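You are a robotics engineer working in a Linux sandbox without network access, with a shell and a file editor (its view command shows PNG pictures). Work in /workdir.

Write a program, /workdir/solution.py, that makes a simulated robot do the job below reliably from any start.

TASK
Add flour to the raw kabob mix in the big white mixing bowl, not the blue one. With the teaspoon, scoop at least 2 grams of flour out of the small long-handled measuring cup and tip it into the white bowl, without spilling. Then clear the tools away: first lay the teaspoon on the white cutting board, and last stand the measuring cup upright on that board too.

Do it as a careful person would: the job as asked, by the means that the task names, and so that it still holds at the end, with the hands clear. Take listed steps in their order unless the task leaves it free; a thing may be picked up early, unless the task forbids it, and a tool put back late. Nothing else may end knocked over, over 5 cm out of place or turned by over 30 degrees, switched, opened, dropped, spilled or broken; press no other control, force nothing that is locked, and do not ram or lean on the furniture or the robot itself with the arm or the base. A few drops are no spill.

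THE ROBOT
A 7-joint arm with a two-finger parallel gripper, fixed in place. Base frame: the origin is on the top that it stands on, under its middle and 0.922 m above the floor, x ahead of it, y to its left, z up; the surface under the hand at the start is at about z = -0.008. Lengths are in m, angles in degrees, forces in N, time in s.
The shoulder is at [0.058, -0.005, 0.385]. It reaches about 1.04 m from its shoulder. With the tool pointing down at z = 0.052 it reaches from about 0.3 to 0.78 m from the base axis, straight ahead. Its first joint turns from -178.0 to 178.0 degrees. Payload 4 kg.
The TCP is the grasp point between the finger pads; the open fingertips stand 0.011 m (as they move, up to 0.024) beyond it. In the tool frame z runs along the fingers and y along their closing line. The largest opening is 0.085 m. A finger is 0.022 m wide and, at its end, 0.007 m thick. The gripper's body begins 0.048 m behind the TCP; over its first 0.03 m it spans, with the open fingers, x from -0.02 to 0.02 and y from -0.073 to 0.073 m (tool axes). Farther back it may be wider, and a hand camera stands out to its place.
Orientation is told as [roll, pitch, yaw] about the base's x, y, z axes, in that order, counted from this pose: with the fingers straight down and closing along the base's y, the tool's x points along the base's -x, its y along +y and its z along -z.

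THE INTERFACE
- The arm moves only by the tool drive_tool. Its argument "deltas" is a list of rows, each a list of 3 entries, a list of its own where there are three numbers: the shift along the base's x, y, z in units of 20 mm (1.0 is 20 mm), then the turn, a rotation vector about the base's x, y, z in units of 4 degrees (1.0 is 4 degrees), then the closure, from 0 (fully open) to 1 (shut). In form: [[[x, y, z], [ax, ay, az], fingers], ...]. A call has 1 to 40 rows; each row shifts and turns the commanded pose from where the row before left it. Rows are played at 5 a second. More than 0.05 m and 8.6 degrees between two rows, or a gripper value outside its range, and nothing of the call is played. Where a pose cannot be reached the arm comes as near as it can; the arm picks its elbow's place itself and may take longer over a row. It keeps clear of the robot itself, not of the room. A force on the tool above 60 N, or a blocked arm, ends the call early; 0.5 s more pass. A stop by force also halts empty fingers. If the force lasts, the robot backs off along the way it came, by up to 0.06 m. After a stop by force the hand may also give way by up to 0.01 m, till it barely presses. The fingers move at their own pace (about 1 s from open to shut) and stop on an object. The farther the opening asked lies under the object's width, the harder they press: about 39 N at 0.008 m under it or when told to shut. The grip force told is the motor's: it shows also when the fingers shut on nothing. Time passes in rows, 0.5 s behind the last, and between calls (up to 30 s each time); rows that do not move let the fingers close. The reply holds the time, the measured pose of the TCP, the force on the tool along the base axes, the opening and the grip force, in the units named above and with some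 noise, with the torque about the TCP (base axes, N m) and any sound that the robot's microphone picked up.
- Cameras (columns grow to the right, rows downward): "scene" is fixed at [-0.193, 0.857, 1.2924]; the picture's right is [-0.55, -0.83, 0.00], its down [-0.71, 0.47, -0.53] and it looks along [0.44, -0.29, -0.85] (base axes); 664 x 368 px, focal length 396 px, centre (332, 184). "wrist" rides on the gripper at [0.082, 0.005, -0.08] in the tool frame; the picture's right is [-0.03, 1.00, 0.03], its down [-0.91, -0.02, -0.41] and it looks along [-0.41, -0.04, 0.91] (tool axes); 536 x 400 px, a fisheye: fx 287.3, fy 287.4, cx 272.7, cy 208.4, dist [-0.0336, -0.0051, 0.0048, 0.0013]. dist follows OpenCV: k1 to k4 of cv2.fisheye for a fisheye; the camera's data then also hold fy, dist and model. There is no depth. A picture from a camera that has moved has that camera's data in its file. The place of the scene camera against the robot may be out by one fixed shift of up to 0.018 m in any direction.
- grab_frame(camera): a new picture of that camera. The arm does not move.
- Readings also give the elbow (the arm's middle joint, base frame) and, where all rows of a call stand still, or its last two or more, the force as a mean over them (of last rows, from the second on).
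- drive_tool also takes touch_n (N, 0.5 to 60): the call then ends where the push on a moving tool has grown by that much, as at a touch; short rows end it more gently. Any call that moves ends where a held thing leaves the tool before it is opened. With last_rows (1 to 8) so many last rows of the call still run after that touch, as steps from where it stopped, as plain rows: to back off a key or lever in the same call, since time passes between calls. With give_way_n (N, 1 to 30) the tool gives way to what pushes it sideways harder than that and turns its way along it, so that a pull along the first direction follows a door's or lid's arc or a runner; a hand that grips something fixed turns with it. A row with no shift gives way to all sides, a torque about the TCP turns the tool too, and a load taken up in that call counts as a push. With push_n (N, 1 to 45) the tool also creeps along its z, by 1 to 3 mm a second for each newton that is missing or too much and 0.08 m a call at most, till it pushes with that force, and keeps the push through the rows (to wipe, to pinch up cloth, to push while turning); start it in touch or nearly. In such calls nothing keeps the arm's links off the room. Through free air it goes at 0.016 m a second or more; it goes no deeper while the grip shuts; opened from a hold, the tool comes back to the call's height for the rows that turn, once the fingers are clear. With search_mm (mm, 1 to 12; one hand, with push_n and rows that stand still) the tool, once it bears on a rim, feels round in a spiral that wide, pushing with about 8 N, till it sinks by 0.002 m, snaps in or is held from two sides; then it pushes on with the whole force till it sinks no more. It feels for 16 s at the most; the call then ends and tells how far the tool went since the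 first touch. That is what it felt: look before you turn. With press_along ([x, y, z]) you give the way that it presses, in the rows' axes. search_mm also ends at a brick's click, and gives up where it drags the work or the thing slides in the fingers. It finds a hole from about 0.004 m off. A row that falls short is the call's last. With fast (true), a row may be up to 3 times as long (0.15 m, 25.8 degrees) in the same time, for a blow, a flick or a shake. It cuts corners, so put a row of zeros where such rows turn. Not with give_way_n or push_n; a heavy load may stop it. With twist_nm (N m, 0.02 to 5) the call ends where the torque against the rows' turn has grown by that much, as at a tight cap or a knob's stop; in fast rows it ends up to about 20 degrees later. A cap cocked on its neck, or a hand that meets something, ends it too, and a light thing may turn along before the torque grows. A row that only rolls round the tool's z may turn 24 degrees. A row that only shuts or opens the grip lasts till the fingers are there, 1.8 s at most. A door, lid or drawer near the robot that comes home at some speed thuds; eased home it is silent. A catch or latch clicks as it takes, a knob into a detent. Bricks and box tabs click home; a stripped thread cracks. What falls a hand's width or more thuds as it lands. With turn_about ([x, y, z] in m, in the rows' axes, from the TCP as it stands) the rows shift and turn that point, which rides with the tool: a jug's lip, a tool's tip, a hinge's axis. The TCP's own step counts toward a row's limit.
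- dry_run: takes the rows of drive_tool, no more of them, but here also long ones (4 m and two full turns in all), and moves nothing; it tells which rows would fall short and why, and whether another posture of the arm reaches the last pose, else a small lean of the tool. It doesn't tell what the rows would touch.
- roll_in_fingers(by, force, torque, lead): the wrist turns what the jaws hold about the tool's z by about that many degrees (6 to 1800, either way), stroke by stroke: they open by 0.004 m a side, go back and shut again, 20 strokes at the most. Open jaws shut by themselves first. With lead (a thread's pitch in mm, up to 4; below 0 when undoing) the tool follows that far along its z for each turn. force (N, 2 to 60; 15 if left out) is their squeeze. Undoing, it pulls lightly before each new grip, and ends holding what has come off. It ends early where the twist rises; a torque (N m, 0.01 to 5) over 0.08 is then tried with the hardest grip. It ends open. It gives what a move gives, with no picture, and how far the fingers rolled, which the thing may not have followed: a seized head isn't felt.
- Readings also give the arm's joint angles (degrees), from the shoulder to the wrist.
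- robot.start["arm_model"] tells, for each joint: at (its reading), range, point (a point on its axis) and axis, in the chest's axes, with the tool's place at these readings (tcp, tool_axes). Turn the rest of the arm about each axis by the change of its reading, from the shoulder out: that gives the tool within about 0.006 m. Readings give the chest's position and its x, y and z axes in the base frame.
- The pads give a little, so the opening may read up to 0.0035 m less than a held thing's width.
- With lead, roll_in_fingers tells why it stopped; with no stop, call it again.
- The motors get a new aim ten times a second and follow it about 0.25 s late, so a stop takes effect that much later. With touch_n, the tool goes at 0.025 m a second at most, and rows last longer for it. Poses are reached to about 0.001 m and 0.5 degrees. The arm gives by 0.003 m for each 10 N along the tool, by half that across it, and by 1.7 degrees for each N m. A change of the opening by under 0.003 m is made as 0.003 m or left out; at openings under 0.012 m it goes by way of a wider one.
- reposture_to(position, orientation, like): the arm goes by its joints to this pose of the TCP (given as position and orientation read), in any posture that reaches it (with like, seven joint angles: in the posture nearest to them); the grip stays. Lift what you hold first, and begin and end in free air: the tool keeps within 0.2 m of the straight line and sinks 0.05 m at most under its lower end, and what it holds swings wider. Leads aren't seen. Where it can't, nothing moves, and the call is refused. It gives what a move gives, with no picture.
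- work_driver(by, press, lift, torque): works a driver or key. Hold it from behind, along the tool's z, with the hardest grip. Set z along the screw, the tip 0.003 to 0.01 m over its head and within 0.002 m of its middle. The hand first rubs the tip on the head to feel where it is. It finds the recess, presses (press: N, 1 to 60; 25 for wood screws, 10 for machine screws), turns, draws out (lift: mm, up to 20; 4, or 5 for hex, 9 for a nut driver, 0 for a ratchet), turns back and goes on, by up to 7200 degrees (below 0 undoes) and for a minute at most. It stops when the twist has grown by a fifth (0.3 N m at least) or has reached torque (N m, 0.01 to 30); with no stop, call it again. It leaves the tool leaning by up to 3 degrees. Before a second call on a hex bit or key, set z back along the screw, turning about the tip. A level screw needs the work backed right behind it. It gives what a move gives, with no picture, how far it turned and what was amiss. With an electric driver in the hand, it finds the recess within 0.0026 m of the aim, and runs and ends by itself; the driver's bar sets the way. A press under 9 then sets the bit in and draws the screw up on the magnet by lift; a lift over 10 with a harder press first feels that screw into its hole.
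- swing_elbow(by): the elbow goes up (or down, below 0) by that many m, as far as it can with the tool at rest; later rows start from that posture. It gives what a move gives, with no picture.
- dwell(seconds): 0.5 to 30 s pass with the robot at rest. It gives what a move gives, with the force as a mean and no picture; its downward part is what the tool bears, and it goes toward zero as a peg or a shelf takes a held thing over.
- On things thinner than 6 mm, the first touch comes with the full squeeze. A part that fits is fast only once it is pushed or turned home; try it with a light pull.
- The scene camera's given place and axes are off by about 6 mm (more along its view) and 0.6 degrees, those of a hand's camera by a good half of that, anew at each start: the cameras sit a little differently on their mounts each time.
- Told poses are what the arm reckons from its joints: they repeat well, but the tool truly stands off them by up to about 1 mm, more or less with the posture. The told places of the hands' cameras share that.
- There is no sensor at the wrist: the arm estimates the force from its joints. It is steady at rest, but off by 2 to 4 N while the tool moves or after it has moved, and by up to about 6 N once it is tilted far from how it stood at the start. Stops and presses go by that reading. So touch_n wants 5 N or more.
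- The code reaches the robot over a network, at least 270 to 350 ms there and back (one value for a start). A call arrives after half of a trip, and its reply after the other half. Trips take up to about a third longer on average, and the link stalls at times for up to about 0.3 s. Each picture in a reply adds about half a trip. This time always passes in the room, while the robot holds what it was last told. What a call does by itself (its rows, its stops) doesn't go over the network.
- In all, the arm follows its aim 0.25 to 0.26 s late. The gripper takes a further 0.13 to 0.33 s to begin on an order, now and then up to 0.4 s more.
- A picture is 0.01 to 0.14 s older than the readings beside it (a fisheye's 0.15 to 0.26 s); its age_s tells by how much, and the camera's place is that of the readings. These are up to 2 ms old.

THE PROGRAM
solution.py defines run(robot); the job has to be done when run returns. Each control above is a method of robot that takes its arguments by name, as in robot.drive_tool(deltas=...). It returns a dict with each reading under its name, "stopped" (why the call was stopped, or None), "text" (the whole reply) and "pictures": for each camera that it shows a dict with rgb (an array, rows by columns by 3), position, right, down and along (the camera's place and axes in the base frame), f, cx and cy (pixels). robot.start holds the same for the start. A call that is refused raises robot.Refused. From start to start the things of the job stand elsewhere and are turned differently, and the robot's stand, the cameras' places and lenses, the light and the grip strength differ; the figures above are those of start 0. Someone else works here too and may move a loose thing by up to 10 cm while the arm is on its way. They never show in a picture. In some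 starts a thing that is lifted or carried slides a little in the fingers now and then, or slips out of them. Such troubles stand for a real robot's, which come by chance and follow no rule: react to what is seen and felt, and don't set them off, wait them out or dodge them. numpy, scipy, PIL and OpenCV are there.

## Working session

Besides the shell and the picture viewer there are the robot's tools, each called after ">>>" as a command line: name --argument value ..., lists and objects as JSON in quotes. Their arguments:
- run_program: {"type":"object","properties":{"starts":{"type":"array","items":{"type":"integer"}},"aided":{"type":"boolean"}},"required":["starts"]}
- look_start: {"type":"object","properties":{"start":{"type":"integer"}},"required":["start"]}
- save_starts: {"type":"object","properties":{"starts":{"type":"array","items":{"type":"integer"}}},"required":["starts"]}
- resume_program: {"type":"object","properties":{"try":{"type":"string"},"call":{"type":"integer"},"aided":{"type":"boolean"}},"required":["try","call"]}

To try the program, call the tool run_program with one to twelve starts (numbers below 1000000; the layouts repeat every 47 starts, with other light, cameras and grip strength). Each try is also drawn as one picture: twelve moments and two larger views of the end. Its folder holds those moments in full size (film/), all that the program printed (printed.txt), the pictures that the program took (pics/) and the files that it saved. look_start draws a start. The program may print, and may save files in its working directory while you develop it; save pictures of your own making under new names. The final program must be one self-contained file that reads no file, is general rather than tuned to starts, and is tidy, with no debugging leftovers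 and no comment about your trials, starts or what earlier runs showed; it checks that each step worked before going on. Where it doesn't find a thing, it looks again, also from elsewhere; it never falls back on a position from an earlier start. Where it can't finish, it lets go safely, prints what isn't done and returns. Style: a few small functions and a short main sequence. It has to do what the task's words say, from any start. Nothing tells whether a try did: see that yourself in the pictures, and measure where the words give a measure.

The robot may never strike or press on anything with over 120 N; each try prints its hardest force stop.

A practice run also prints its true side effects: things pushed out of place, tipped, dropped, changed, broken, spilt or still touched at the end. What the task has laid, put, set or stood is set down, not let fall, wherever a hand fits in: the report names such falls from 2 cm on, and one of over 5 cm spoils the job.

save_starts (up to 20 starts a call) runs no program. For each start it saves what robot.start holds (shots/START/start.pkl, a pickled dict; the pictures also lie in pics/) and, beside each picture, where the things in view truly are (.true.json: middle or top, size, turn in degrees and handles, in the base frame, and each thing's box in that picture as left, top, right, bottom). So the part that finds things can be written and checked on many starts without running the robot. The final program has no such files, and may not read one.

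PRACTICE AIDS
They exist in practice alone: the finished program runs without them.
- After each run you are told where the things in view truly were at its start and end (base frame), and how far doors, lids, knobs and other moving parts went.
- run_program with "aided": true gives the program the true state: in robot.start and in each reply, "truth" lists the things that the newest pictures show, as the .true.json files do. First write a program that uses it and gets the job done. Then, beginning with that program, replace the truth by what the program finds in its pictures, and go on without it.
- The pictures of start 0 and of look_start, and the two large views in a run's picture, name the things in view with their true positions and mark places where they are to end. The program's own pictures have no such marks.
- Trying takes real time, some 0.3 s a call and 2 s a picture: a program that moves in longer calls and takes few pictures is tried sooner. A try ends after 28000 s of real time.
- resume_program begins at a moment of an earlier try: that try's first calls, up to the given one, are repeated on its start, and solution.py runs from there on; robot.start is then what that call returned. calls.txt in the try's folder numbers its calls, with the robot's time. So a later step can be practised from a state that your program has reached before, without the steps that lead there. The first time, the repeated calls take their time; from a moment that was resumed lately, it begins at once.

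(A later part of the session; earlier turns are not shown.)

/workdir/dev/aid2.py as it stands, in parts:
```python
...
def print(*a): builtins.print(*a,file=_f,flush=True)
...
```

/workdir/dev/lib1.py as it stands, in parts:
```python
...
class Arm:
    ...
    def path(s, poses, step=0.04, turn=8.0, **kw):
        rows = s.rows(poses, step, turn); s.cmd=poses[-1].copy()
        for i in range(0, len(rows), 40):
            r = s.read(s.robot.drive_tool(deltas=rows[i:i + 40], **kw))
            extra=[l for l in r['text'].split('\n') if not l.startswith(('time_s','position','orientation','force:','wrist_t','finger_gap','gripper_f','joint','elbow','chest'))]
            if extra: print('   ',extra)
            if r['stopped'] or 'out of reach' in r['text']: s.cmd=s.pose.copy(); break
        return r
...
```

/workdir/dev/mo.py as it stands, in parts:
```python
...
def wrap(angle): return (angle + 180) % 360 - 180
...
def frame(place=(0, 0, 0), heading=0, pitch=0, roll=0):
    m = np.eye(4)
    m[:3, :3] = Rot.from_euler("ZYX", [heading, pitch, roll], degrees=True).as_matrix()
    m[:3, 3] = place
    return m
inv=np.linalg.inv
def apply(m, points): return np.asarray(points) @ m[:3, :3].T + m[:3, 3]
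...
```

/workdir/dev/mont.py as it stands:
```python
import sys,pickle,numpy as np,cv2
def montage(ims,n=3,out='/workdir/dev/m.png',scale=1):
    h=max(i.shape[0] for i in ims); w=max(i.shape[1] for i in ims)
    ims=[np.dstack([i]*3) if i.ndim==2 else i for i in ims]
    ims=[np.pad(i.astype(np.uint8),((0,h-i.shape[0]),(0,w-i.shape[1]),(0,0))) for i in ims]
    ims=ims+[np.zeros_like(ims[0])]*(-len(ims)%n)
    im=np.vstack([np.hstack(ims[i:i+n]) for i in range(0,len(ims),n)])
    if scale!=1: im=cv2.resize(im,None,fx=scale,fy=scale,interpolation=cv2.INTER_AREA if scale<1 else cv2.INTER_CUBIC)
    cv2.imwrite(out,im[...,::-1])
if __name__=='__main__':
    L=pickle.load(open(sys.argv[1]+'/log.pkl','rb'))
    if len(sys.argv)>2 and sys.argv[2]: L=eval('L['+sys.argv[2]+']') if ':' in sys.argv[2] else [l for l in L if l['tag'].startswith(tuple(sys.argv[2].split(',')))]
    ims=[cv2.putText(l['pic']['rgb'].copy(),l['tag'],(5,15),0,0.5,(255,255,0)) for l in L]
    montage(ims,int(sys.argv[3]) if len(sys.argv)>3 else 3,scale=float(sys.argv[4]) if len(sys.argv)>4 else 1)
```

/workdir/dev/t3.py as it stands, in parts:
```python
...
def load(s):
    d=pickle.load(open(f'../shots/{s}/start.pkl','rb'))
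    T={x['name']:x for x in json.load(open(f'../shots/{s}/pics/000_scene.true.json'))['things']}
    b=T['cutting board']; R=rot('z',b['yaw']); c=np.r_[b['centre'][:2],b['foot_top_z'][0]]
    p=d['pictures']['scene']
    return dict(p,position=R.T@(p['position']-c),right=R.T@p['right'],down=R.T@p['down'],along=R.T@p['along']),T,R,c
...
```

View /workdir/dev/m.png

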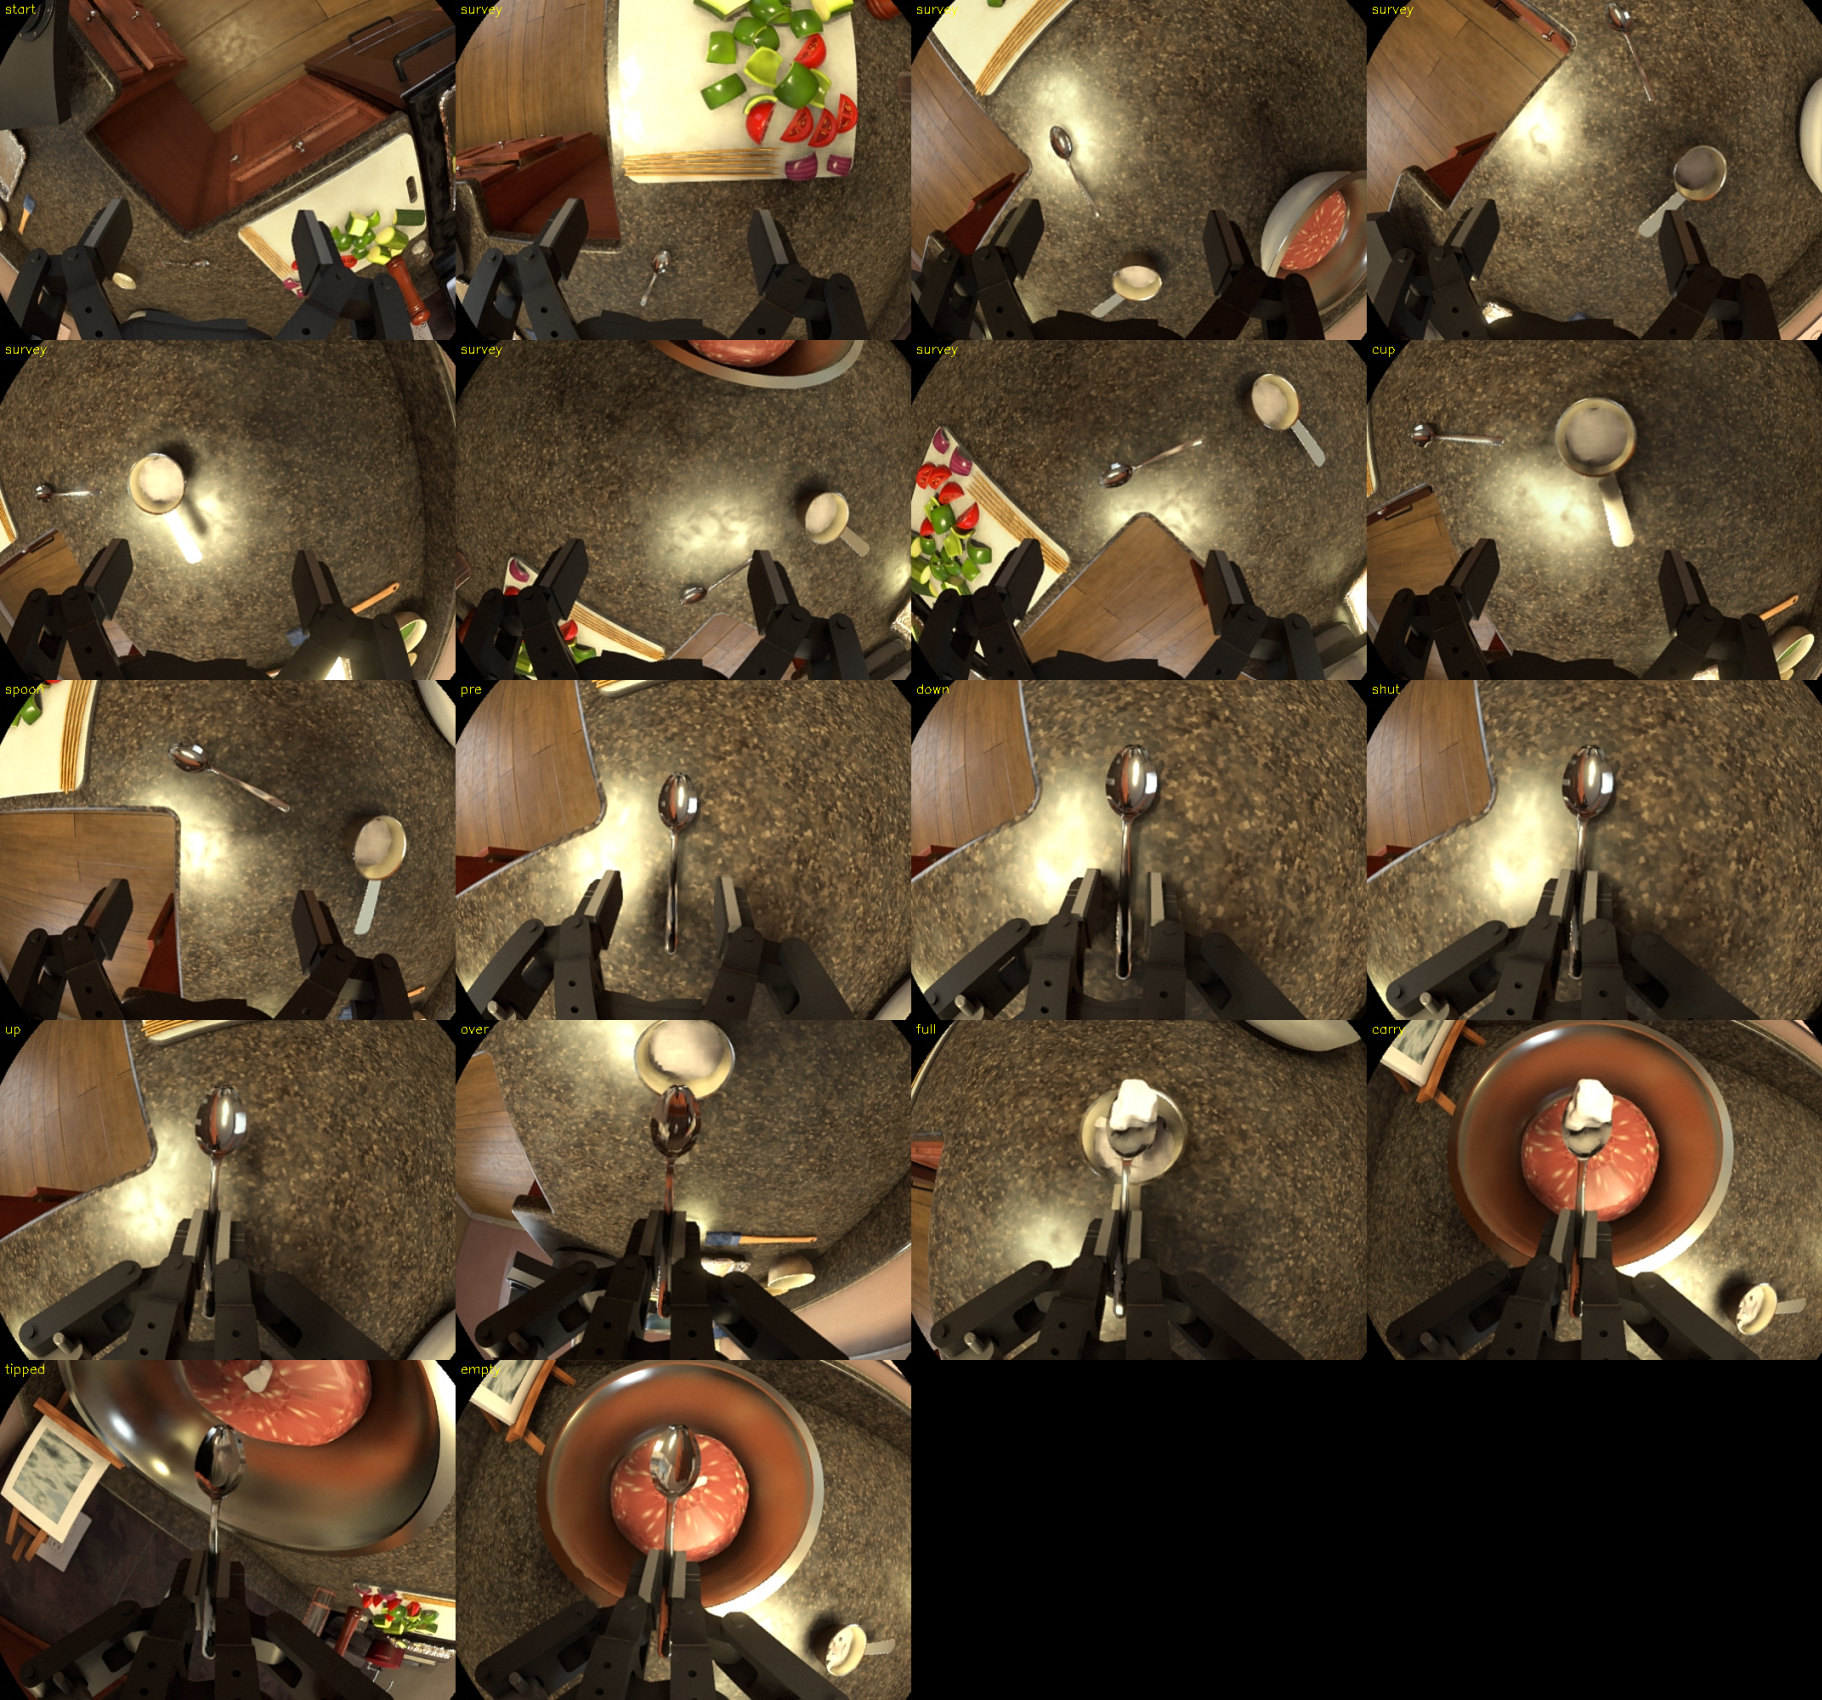

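View /workdir/start0/pics/000_scene.png

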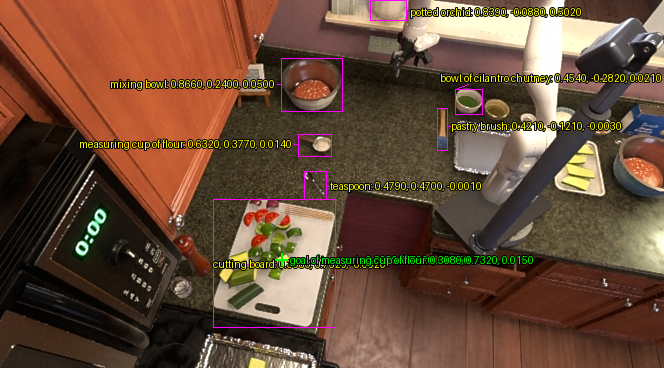

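```bash
cd /workdir && cat runs/009_start27/dbg.txt; python3 - <<'E'
import cv2,glob,sys
sys.path.insert(0,'dev')
from mont import montage
import pickle
L=pickle.load(open('runs/009_start27/log.pkl','rb'))
fs=sorted(glob.glob('runs/008_start27/film/*'))
ims=[cv2.imread('shots/27/pics/000_scene.png')[...,::-1]]+[cv2.imread(f)[...,::-1] for f in fs[::4]]+[l['pic']['rgb'] for l in L if l['tag'] in('room','start')]
print([i.shape for i in ims])
montage(ims,3,scale=0.9)
E
```

```text
start 0.0 [ 54  30  -8  84   5  66 116] 0.0853 [0.294, 0.398, 0.002]
  jump [ 70.  44.   0.  83. -12.  46.  57.] [ 0.1 -0.4 -0.1 -0.   0.1  0.1] None
survey 4.4 [ 69  44  -1  83 -11  46  57] 0.0853 [0.294, 0.398, 0.002]
  jump [ 47.  24.   0. 124. -22.  26.  74.] [ 0.6 -0.1  0.6  0.  -0.2 -0.1] None
survey 7.8 [ 43  24  -4 124 -20  26  72] 0.0853 [0.294, 0.398, 0.002]
  jump [ 66.  20.   0. 132. -26.  28. 105.] [ 0.  -0.2  0.1 -0.1 -0.1  0. ] None
survey 10.9 [ 62  20  -3 132 -24  28 104] 0.0853 [0.294, 0.398, 0.002]
  jump [  77.   24.    0.  132.    5.   44. -107.] [-0.2 -0.4 -0.5  0.   0.1  0.1] None
survey 22.9 [  77   24    2  133    5   44 -105] 0.0853 [0.294, 0.398, 0.002]
  jump [  66.   22.    0.  129.   23.   32. -112.] [ 0.2 -0.1  0.1 -0.2  0.1  0. ] None
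survey 25.3 [  66   22    1  129   22   32 -110] 0.0853 [0.294, 0.398, 0.002]
refused it found no way there; nothing moved
survey 25.3 [  66   22    1  129   22   32 -110] 0.0853 [0.294, 0.398, 0.002]
refused it found no way there; nothing moved
room 25.3 [  66   22    1  129   22   32 -110] 0.0853 [0.294, 0.398, 0.002]
refused it found no way there; nothing moved
room 25.3 [  66   22    1  129   22   32 -110] 0.0853 [0.294, 0.398, 0.002]
[(368, 664, 3), (400, 640, 3), (400, 640, 3), (400, 640, 3), (400, 536, 3), (400, 536, 3), (400, 536, 3)]
```

View /workdir/dev/m.png

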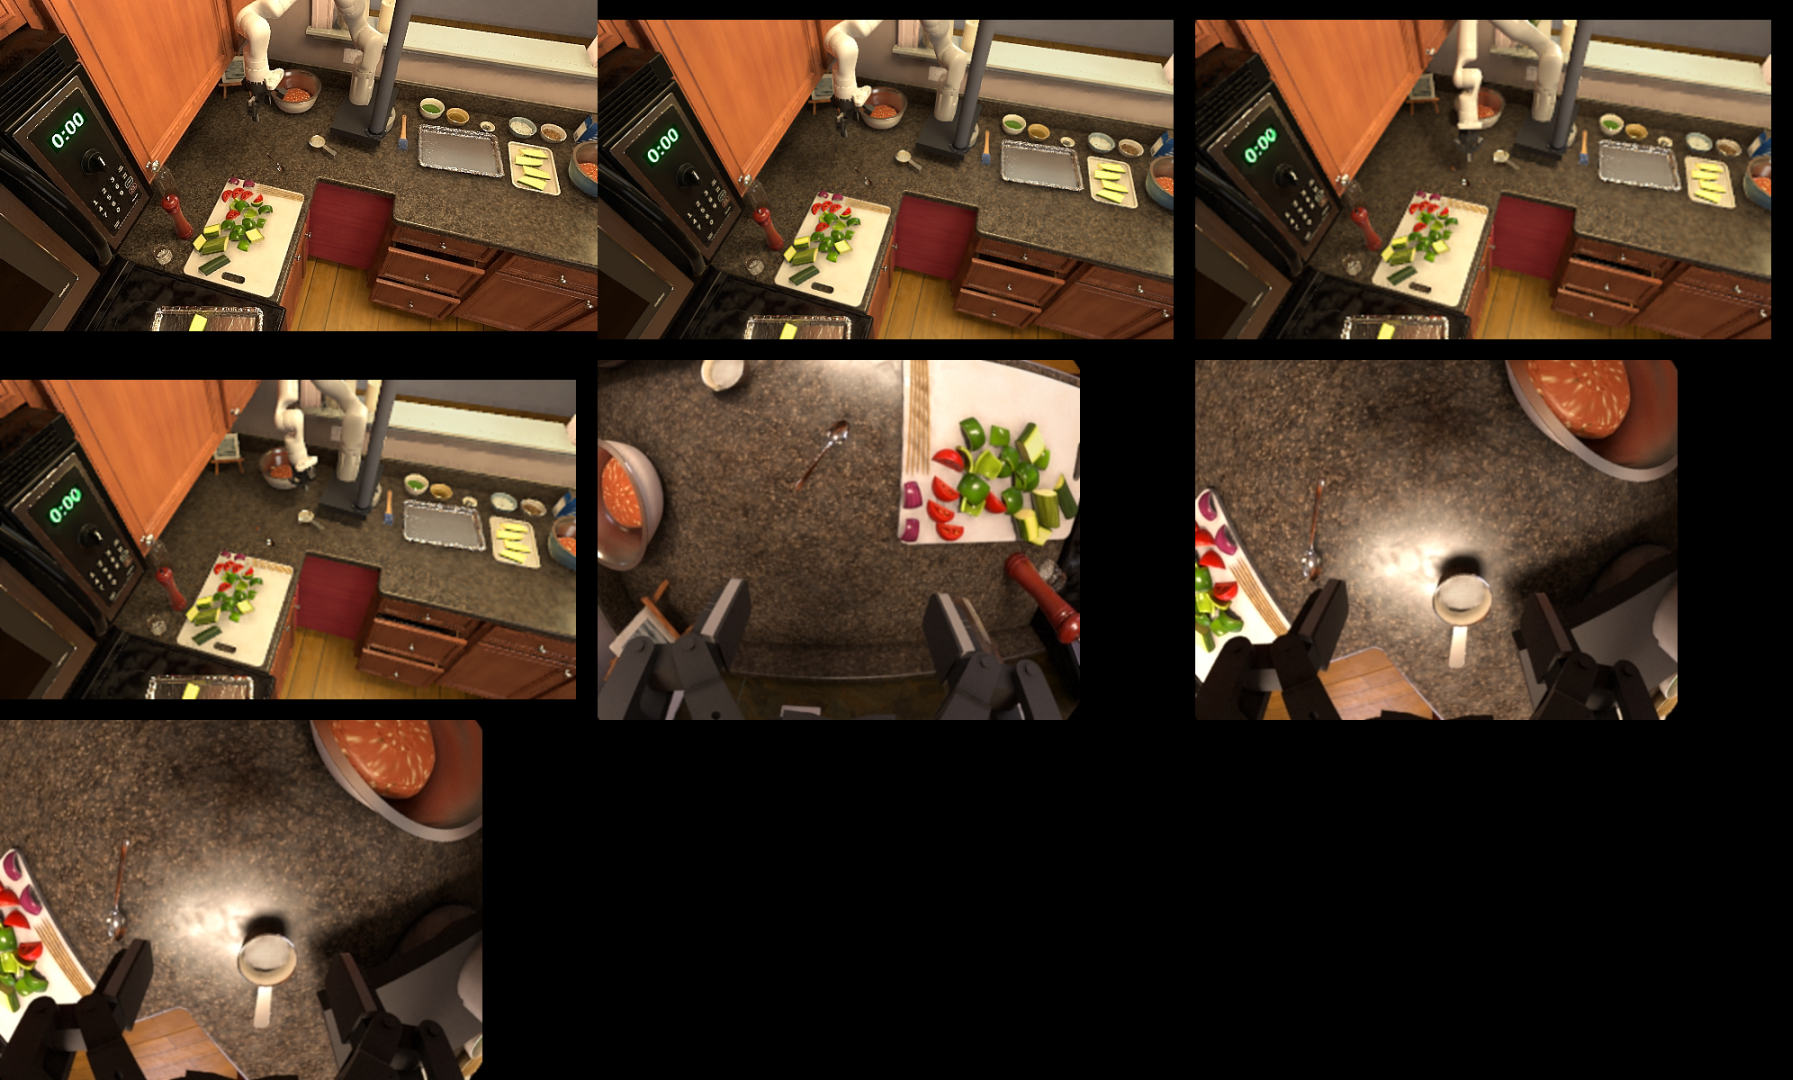

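```bash
cd /workdir && for s in 2 5 13 33; do echo == $s; grep -v -e jump -e survey runs/009_start$s/dbg.txt; done; for s in 2 33; do echo == 8 $s; python3 - <<E
import sys; sys.path.insert(0,'dev')
from mo import *
for l in pickle.load(open('runs/008_start$s/log.pkl','rb')):
    t=l['truth']['teaspoon']; print(l['tag'],(apply(inv(l['hand']),t['centre'])*1000).round(1),t.get('tilt'),l['gap'],round(l['hand'][2,3],3))
E
done
```

```text
== 2
start 0.0 [ 73  34  -3  84   2  61 104] 0.0853 [0.59, 0.416, -0.001]
cup 29.7 [ 20  42  -1 102   1  24   0] 0.0853 [0.59, 0.416, -0.001]
spoon 32.1 [38 49  0 85  1 34  0] 0.0853 [0.59, 0.416, -0.001]
pre 38.7 [ 40  57   3  98   9  -7 -12] 0.0505 [0.59, 0.416, -0.001]
down 44.2 [ 41  63   4  96   8 -11 -12] 0.0244 [0.59, 0.416, -0.001]
shut 46.9 [ 41  63   4  96   8 -11 -12] 0.0072 [  8.9  -0.  -29.4] 0 64.5
up 49.4 [ 40  56   3  98   9  -6 -12] 0.0072 [  8.   -0.1 -29.3] 0 64.7
high 52.0 [ 36  40  -4  96  14  12 -14] 0.0072 [  8.3   0.1 -28.5] 0 65.1
over 58.6 [20 67  0 44  0 93  1] 0.0072 [  7.3  -0.5 -28.7] 56 64.6
in 61.2 [20 70  0 46  0 88  0] 0.0072 [  7.9   0.4 -28.7] 56 64.8
full 68.9 [ 20  55   0 127   1 -38   0] 0.0072 [  9.3   0.6 -28.6] 6 64.8
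carry 75.5 [ 4 50  0 90  3  2 -2] 0.0072 [  9.1   0.7 -28.5] 7 64.5
tipped 84.9 [25 71 14 48 41 57 49] 0.0072 [  5.6  -0.4 -27.4] 75 64.5
empty 91.7 [ 3 50 -1 90  3  2 -2] 0.0072 [  6.9   0.8 -28.2] 6 64.2
== 5
start 0.0 [ 30  31 -13  84   7  66 135] 0.0853 [0.485, 0.409, -0.002]
cup 28.9 [30 54 -1 71  1 43  0] 0.0853 [0.485, 0.409, -0.002]
spoon 31.8 [ 43  41  -1 102   0  25   1] 0.0853 [0.485, 0.409, -0.002]
pre 39.2 [ 50  54  14 114  38 -26 -32] 0.0504 [0.485, 0.409, -0.002]
down 44.8 [ 52  62  17 113  34 -31 -31] 0.0244 [0.485, 0.409, -0.002]
shut 47.3 [ 52  62  17 113  34 -31 -31] 0.0071 [  9.2   1.6 -29.2] 1 62.6
up 49.8 [ 50  52  14 115  40 -24 -34] 0.0071 [  9.9   1.4 -29.3] 1 62.1
high 52.4 [ 26  35 -20 112  53   6 -39] 0.0071 [  8.8   1.  -28.8] 1 62.1
over 59.7 [ 23  72  -2  33 -23  76 -72] 0.0071 [  8.    0.7 -28.9] 58 62.5
in 62.3 [ 23  76  -3  34 -23  72 -70] 0.0071 [  7.6  -0.1 -28.9] 58 61.7
full 73.6 [ 67  72  34  68   7  36 -86] 0.0071 [  8.5   0.4 -28.5] 5 62.3
carry 81.8 [  0  44  10 108  80 -26 -54] 0.0071 [  9.2   0.6 -28.7] 5 62.3
tipped 90.0 [ 44  81  72  46 154 -75 -96] 0.0067 [  5.8   0.6 -27.4] 77 62.4
empty 96.4 [ 22  51  43 109  75 -48 -62] 0.0067 [  5.8   2.2 -26.7] 5 61.8
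== 13
start 0.0 [ 74  38 -10  81   7  62  95] 0.0853 [0.366, 0.297, 0.005]
cup 28.6 [ 28  29  -1 134   5   5  -5] 0.0853 [0.366, 0.297, 0.005]
spoon 31.0 [ 44  29  -1 134   6   5  -6] 0.0853 [0.366, 0.297, 0.005]
pre 36.5 [ 46  48   5 138  12 -30  -7] 0.0504 [0.421, 0.334, 0.005]
pre 41.7 [ 42  52   4 133  13 -37  -4] 0.0504 [0.444, 0.349, 0.005]
pre 47.0 [ 42  52   6 128  18 -32  -8] 0.0504 [0.444, 0.349, 0.005]
down 52.5 [ 42  59   6 126  16 -38  -7] 0.0244 [0.444, 0.349, 0.005]
shut 55.2 [ 42  59   6 126  16 -38  -7] 0.0073 [  8.8  -0.9 -29. ] 3 69.5
up 57.4 [ 41  49   4 128  18 -30  -8] 0.0073 [  9.1  -1.2 -29.2] 3 69.4
high 60.2 [ 29  27 -11 125  23  -3 -11] 0.0073 [  9.3  -0.9 -28.2] 3 69.4
over 66.0 [37 44  0 99 19 57 30] 0.0068 [  1.8  -0.6 -25.2] 58 67.9
in 68.5 [ 37  49   0 100  20  51  27] 0.0068 [  2.2  -1.  -25.3] 58 68.6
full 76.1 [-38  65 -40 127  36  -1  59] 0.0068 [  1.8  -0.6 -25.6] 4 68.5
carry 88.8 [  29   71  -12   40 -140  -94   48] 0.0065 [ -3.6   0.4 -22.7] 3 68.7
tipped 96.2 [ -43   60  -54  107 -146   -6   34] 0.006 [ -5.6   1.4 -20.3] 84 68.1
empty 101.1 [  24   73  -27   39 -126  -99   44] 0.006 [ -9.    0.5 -19.4] 2 67.3
== 33
start 0.0 [-17  21 -43  97  16  68 150] 0.0851 [0.467, 0.517, 0.003]
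cup 31.5 [44 60 -1 58  1 50  0] 0.0851 [0.467, 0.517, 0.003]
spoon 34.4 [50 47 -1 88  2 33 -1] 0.0851 [0.467, 0.517, 0.003]
pre 41.5 [ 61  56  12 101  31 -10 -41] 0.0503 [0.467, 0.517, 0.003]
down 47.1 [ 63  62  14 100  28 -15 -40] 0.0243 [0.467, 0.517, 0.003]
shut 49.7 [ 63  62  14 100  28 -15 -40] 0.0072 [  9.2   0.2 -28.5] 0 71.3
up 51.9 [ 60  54  10 102  30  -8 -39] 0.0072 [  8.9   0.1 -29. ] 0 71.2
high 54.3 [ 49  38  -6  99  32  12 -34] 0.0072 [  9.3   0.  -29.2] 0 71.2
over 61.1 [ 39  70  -1  38 -26  63 -85] 0.0072 [  9.3   0.1 -28.5] 57 71.3
in 63.8 [ 38  74  -2  39 -26  59 -83] 0.0068 [  5.4  -0.  -27. ] 59 70.8
full 76.3 [ 73  82  30  36   8  62 -91] 0.0068 [  5.2  -0.4 -27.7] 5 71.1
carry 82.8 [ 56  71  32  43   7  62 -84] 0.0068 [  4.8  -0.3 -27.3] 5 70.9
tipped 90.6 [  0  63 -29  74 -39  23 -55] 0.0068 [  5.1   0.2 -27.5] 78 70.7
empty 96.2 [ 57  71  33  44   6  62 -83] 0.0068 [  4.8  -0.8 -27.6] 5 71.3
== 8 2
start [-395.6   78.5 -271.7] 0 0.0853 0.271
survey [-208.9 -129.2 -152.9] 0 0.0853 0.192
survey [  54.3  -18.9 -208.6] 0 0.0853 0.191
survey [ 227.1 -111.8 -248.2] 0 0.0853 0.192
survey [  53.8  327.2 -207.6] 0 0.0853 0.192
survey [ -99.9   75.5 -175.9] 0 0.0853 0.192
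survey [  79.6  122.9 -214. ] 0 0.0853 0.192
cup [  91.5  204.1 -115.8] 0 0.0853 0.092
spoon [  44.6   -2.  -103.7] 0 0.0853 0.091
pre [ -7.1  -1.2 -72.1] 0 0.0505 0.064
shut [ 16.4   0.4 -34. ] 1 0.0081 0.019
up [-18.3  -1.4 -73.9] 18 0.0 0.071
pre [ -6.    0.  -72.2] 18 0.0496 0.063
shut [ 17.7   0.9 -34. ] 19 0.0081 0.018
up [ 18.    0.9 -34.1] 19 0.0081 0.078
cup2 [ 18.3   1.  -33.7] 28 0.0081 0.151
over [ 17.4   0.5 -33.8] 59 0.0081 0.162
full [ 28.7  24.9 -40.7] 25 0.0 0.061
carry [-208.   165.7    1.3] 25 0.0 0.164
tipped [182.1 246.9 108.7] 25 0.0 0.182
empty [-207.4  165.9    1.8] 25 0.0 0.164
cup2 [  -2.5  -61.6 -113.1] 25 0.0 0.151
over [  49.8   -6.5 -110.4] 26 0.0 0.161
full [ 15.3  -7.8 -42.6] 26 0.0 0.065
carry [-208.2  165.5    1.2] 26 0.0 0.164
tipped [183.7 246.4 107.6] 26 0.0 0.182
empty [-206.7  167.7    0.7] 26 0.0 0.164
board [ 291.4 -403.4 -216.6] 26 0.0 0.192
laid [-510.8   14.   232. ] 26 0.0241 0.113
cup3 [ 11.    6.5 -55.7] 27 0.0853 0.092
precup [-38.3  19.8 -43.4] 27 0.0853 0.083
cupdown [-38.9  20.1   7.7] 27 0.0853 0.032
cupshut [-39.5  20.6   6.7] 27 0.0725 0.033
cupup [-39.9  21.    6. ] 27 0.0725 0.089
cupover [-40.   19.4   6.6] 26 0.0725 0.09
cupset [-39.4  19.8   5.8] 27 0.0725 0.045
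end [-42.1  18.7 -93.3] 27 0.0853 0.144
== 8 33
start [ -17.9 -417.7 -347.8] 0 0.0851 0.351
survey [-221.4  -30.5 -150.8] 0 0.0851 0.196
survey [ -18.5   50.7 -194.2] 0 0.0851 0.197
survey [ 146.4  -58.6 -229.2] 0 0.0851 0.196
survey [   1.1  291.8 -197.8] 0 0.0851 0.196
survey [-142.3    8.6 -167.1] 0 0.0851 0.196
survey [  23.2   55.3 -203.6] 0 0.0851 0.197
cup [-67.6  78.9 -81. ] 0 0.0851 0.096
spoon [  42.8    5.8 -104.6] 0 0.0851 0.096
pre [ -5.5  -0.  -73.6] 0 0.0503 0.068
shut [ 18.2  -0.2 -35.5] 0 0.008 0.024
up [ 18.4  -0.2 -35.8] 0 0.008 0.084
cup2 [ 17.8   0.6 -36.1] 20 0.008 0.157
over [ 14.9  -0.4 -34.6] 61 0.0076 0.166
full [ 14.4   0.5 -34.4] 5 0.0076 0.071
carry [ 14.4  -0.6 -34.5] 5 0.0076 0.169
tipped [ 14.6   0.6 -33.5] 79 0.0076 0.187
empty [ 13.5   0.  -35.1] 5 0.0076 0.17
cup2 [ 11.4  -0.2 -32.5] 22 0.0076 0.158
cup3 [  35.6  122.5 -104.5] 176 0.0851 0.098
precup [-13.6 114.9 -88.6] 176 0.0851 0.092
cupdown [  6.4 114.7 -38.9] 176 0.0851 0.038
cupshut [  6.4 114.6 -39.5] 176 0.0705 0.038
cupup [-13.4 114.9 -91.7] 176 0.0705 0.094
cupover [-243.6 -139.4   -8.2] 176 0.0705 0.095
cupset [-228.3 -139.1   33.8] 176 0.0705 0.051
end [-263.1 -139.5  -58.4] 176 0.0851 0.147
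```

```bash
cd /workdir/dev && python3 - <<'E'
from mont import *
ims=[]
for s in (2,3,5,13,33):
    L=pickle.load(open(f'../runs/009_start{s}/log.pkl','rb'))
    for t in ('up','full','carry','tipped','empty'):
        l=[l for l in L if l['tag']==t][-1]
        ims.append(l['pic']['rgb'][0:200,160:360])
montage(ims,5,scale=1.7)
E
```

```text
(no output)
```

View /workdir/dev/m.png

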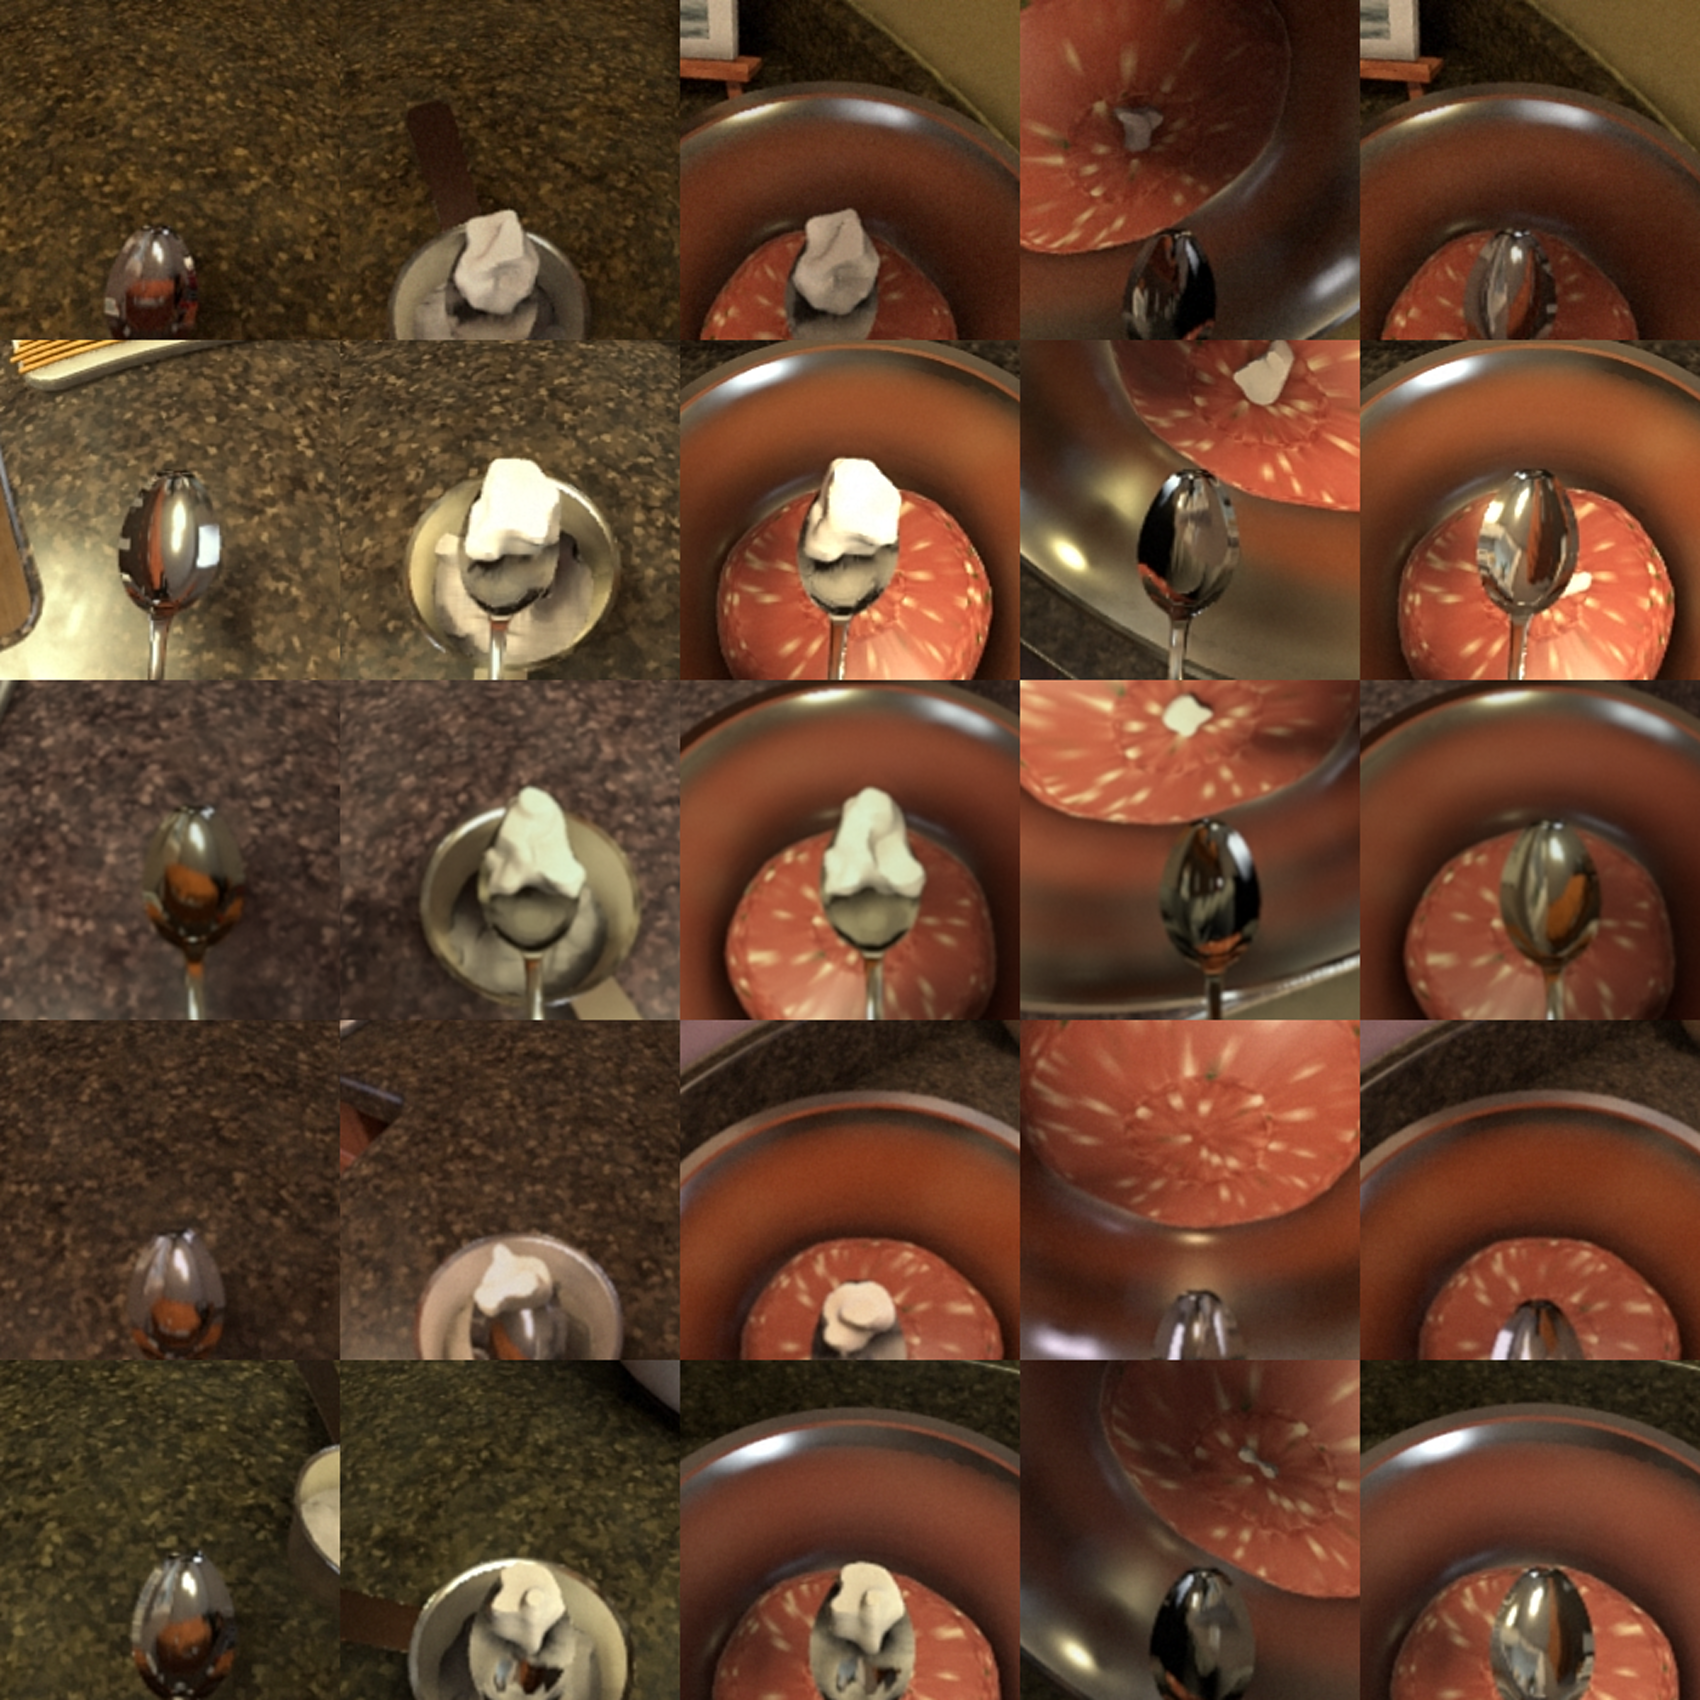

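```bash
cd /workdir/dev && python3 - <<'E'
from mo import *
import json,collections
d=pickle.load(open('../shots/0/start.pkl','rb')); print(d['arm_model']['range']); print(d.keys()); print({k:v for k,v in d['pictures']['wrist'].items() if k!='rgb'})
P=collections.defaultdict(list)
for s in range(36):
    T={x['name']:x for x in json.load(open(f'../shots/{s}/pics/000_scene.true.json'))['things']}
    t=T['cutting board']; B=frame([*t['centre'][:2],t['foot_top_z'][0]],t['yaw'])
    for n,x in T.items(): P[n].append([*apply(inv(B),x['centre']),wrap(x['yaw']-t['yaw']),*x['size']])
    P['base'].append([*apply(inv(B),[0,0,0]),-t['yaw'],0,0,0])
for n,p in P.items():
    p=np.array(p); print(n,len(p),p.min(0).round(3),p.max(0).round(3))
print(np.array(P['base'])[:,[0,1,3]].round(2).tolist())
E
```

```text
[[-175.0, 175.0], [-126.0, 126.0], [-175.0, 175.0], [2.0, 145.0], [-175.0, 175.0], [-117.0, 117.0], [-175.0, 175.0]]
dict_keys(['stopped', 'text', 'time_s', 'position', 'orientation', 'force', 'wrist_torque', 'finger_gap', 'gripper_force', 'joint angles', 'elbow', 'chest position', 'chest axes', 'pictures', 'arm_model'])
{'position': array([0.4603, 0.0485, 0.3915]), 'right': array([ 0.0337,  0.9989, -0.0306]), 'down': array([ 0.9099, -0.0179,  0.4144]), 'along': array([ 0.4135, -0.0418, -0.9096]), 'f': 287.3, 'cx': 272.7, 'cy': 208.4, 'fy': 287.4, 'dist': array([-0.0336, -0.0051,  0.0048,  0.0013]), 'model': 'fisheye', 'age_s': 0.164}Traceback (most recent call last):
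  File "<stdin>", line 8, in <module>
KeyError: 'yaw'
```

```bash
cd /workdir/dev && python3 - <<'E'
from mo import *
import json,collections
P=collections.defaultdict(list)
for s in range(36):
    T={x['name']:x for x in json.load(open(f'../shots/{s}/pics/000_scene.true.json'))['things']}
    t=T['cutting board']; B=frame([*t['centre'][:2],t['foot_top_z'][0]],t['yaw'])
    for n,x in T.items():
        if 'yaw' in x and 'centre' in x: P[n].append([*apply(inv(B),x['centre']),wrap(x['yaw']-t['yaw']),*x['size']])
        elif s==0: print(x)
    P['base'].append([*apply(inv(B),[0,0,0]),-t['yaw'],0,0,0])
for n,p in P.items():
    p=np.array(p); print(n,len(p),p.min(0).round(3),p.max(0).round(3))
print(np.array(P['base'])[:,[0,1,3]].round(2).tolist())
E
```

```text
teaspoon 36 [   0.306   -0.268    0.006 -171.       0.135    0.028    0.014] [  0.406   0.031   0.008 163.      0.143   0.029   0.015]
measuring cup of flour 36 [   0.417   -0.312    0.021 -172.       0.136    0.069    0.043] [  0.532   0.059   0.023 178.      0.144   0.073   0.046]
mixing bowl 36 [   0.663   -0.303    0.056 -180.       0.244    0.244    0.112] [  0.802   0.047   0.059 177.      0.258   0.258   0.118]
cutting board 36 [-0.    -0.     0.005  0.     0.39   0.315  0.011] [0.    0.    0.006 0.    0.435 0.345 0.012]
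pillar candle 9 [  0.912  -0.364   0.36  -18.      0.069   0.069   0.107] [ 0.97  -0.319  0.378 41.     0.082  0.082  0.128]
potted orchid 7 [  0.921  -0.215   0.494 -29.      0.178   0.137   0.38 ] [ 0.991 -0.162  0.52  42.     0.187  0.144  0.399]
pastry brush 11 [   0.63    -0.534    0.005 -180.       0.192    0.034    0.01 ] [  0.685  -0.469   0.006 176.      0.214   0.037   0.012]
bowl of cilantro chutney 5 [ 0.794 -0.617  0.028  0.     0.107  0.104  0.057] [ 0.842 -0.597  0.03   0.     0.112  0.109  0.06 ]
base 36 [ 0.281 -0.857  0.    38.     0.     0.     0.   ] [ 0.697 -0.327  0.01  84.     0.     0.     0.   ]
piece of green pepper 17 [ -0.062  -0.038   0.019 -65.      0.041   0.026   0.015] [ 0.107  0.055  0.027 -7.     0.059  0.047  0.024]
short zucchini piece 6 [  -0.023   -0.036    0.023 -128.       0.05     0.049    0.024] [  -0.021   -0.033    0.025 -127.       0.054    0.053    0.026]
bamboo skewer 20 [ 0.159 -0.069  0.012 88.     0.182  0.003  0.003] [ 0.206 -0.057  0.014 92.     0.201  0.004  0.004]
tomato wedge 11 [  0.126   0.006   0.024 -33.      0.055   0.029   0.026] [  0.141   0.1     0.026 160.      0.06    0.032   0.028]
piece of red onion 9 [ 0.179  0.068  0.018 80.     0.044  0.029  0.015] [  0.195   0.129   0.02  100.      0.051   0.037   0.017]
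oil dish 1 [ 0.828 -0.74   0.022  0.     0.102  0.099  0.044] [ 0.828 -0.74   0.022  0.     0.102  0.099  0.044]
[[0.3, -0.74, 45.0], [0.32, -0.86, 39.0], [0.29, -0.7, 50.0], [0.33, -0.75, 51.0], [0.3, -0.78, 49.0], [0.3, -0.72, 47.0], [0.31, -0.75, 38.0], [0.34, -0.72, 39.0], [0.33, -0.8, 40.0], [0.32, -0.78, 42.0], [0.32, -0.77, 47.0], [0.32, -0.8, 39.0], [0.31, -0.76, 40.0], [0.33, -0.73, 47.0], [0.3, -0.72, 51.0], [0.35, -0.78, 40.0], [0.33, -0.77, 42.0], [0.32, -0.71, 48.0], [0.33, -0.84, 43.0], [0.29, -0.75, 42.0], [0.31, -0.77, 43.0], [0.3, -0.75, 44.0], [0.32, -0.73, 47.0], [0.34, -0.76, 42.0], [0.33, -0.77, 44.0], [0.31, -0.75, 44.0], [0.31, -0.74, 39.0], [0.7, -0.33, 84.0], [0.29, -0.75, 47.0], [0.28, -0.71, 45.0], [0.3, -0.85, 39.0], [0.31, -0.75, 40.0], [0.32, -0.79, 48.0], [0.31, -0.78, 39.0], [0.29, -0.73, 46.0], [0.29, -0.78, 47.0]]
```

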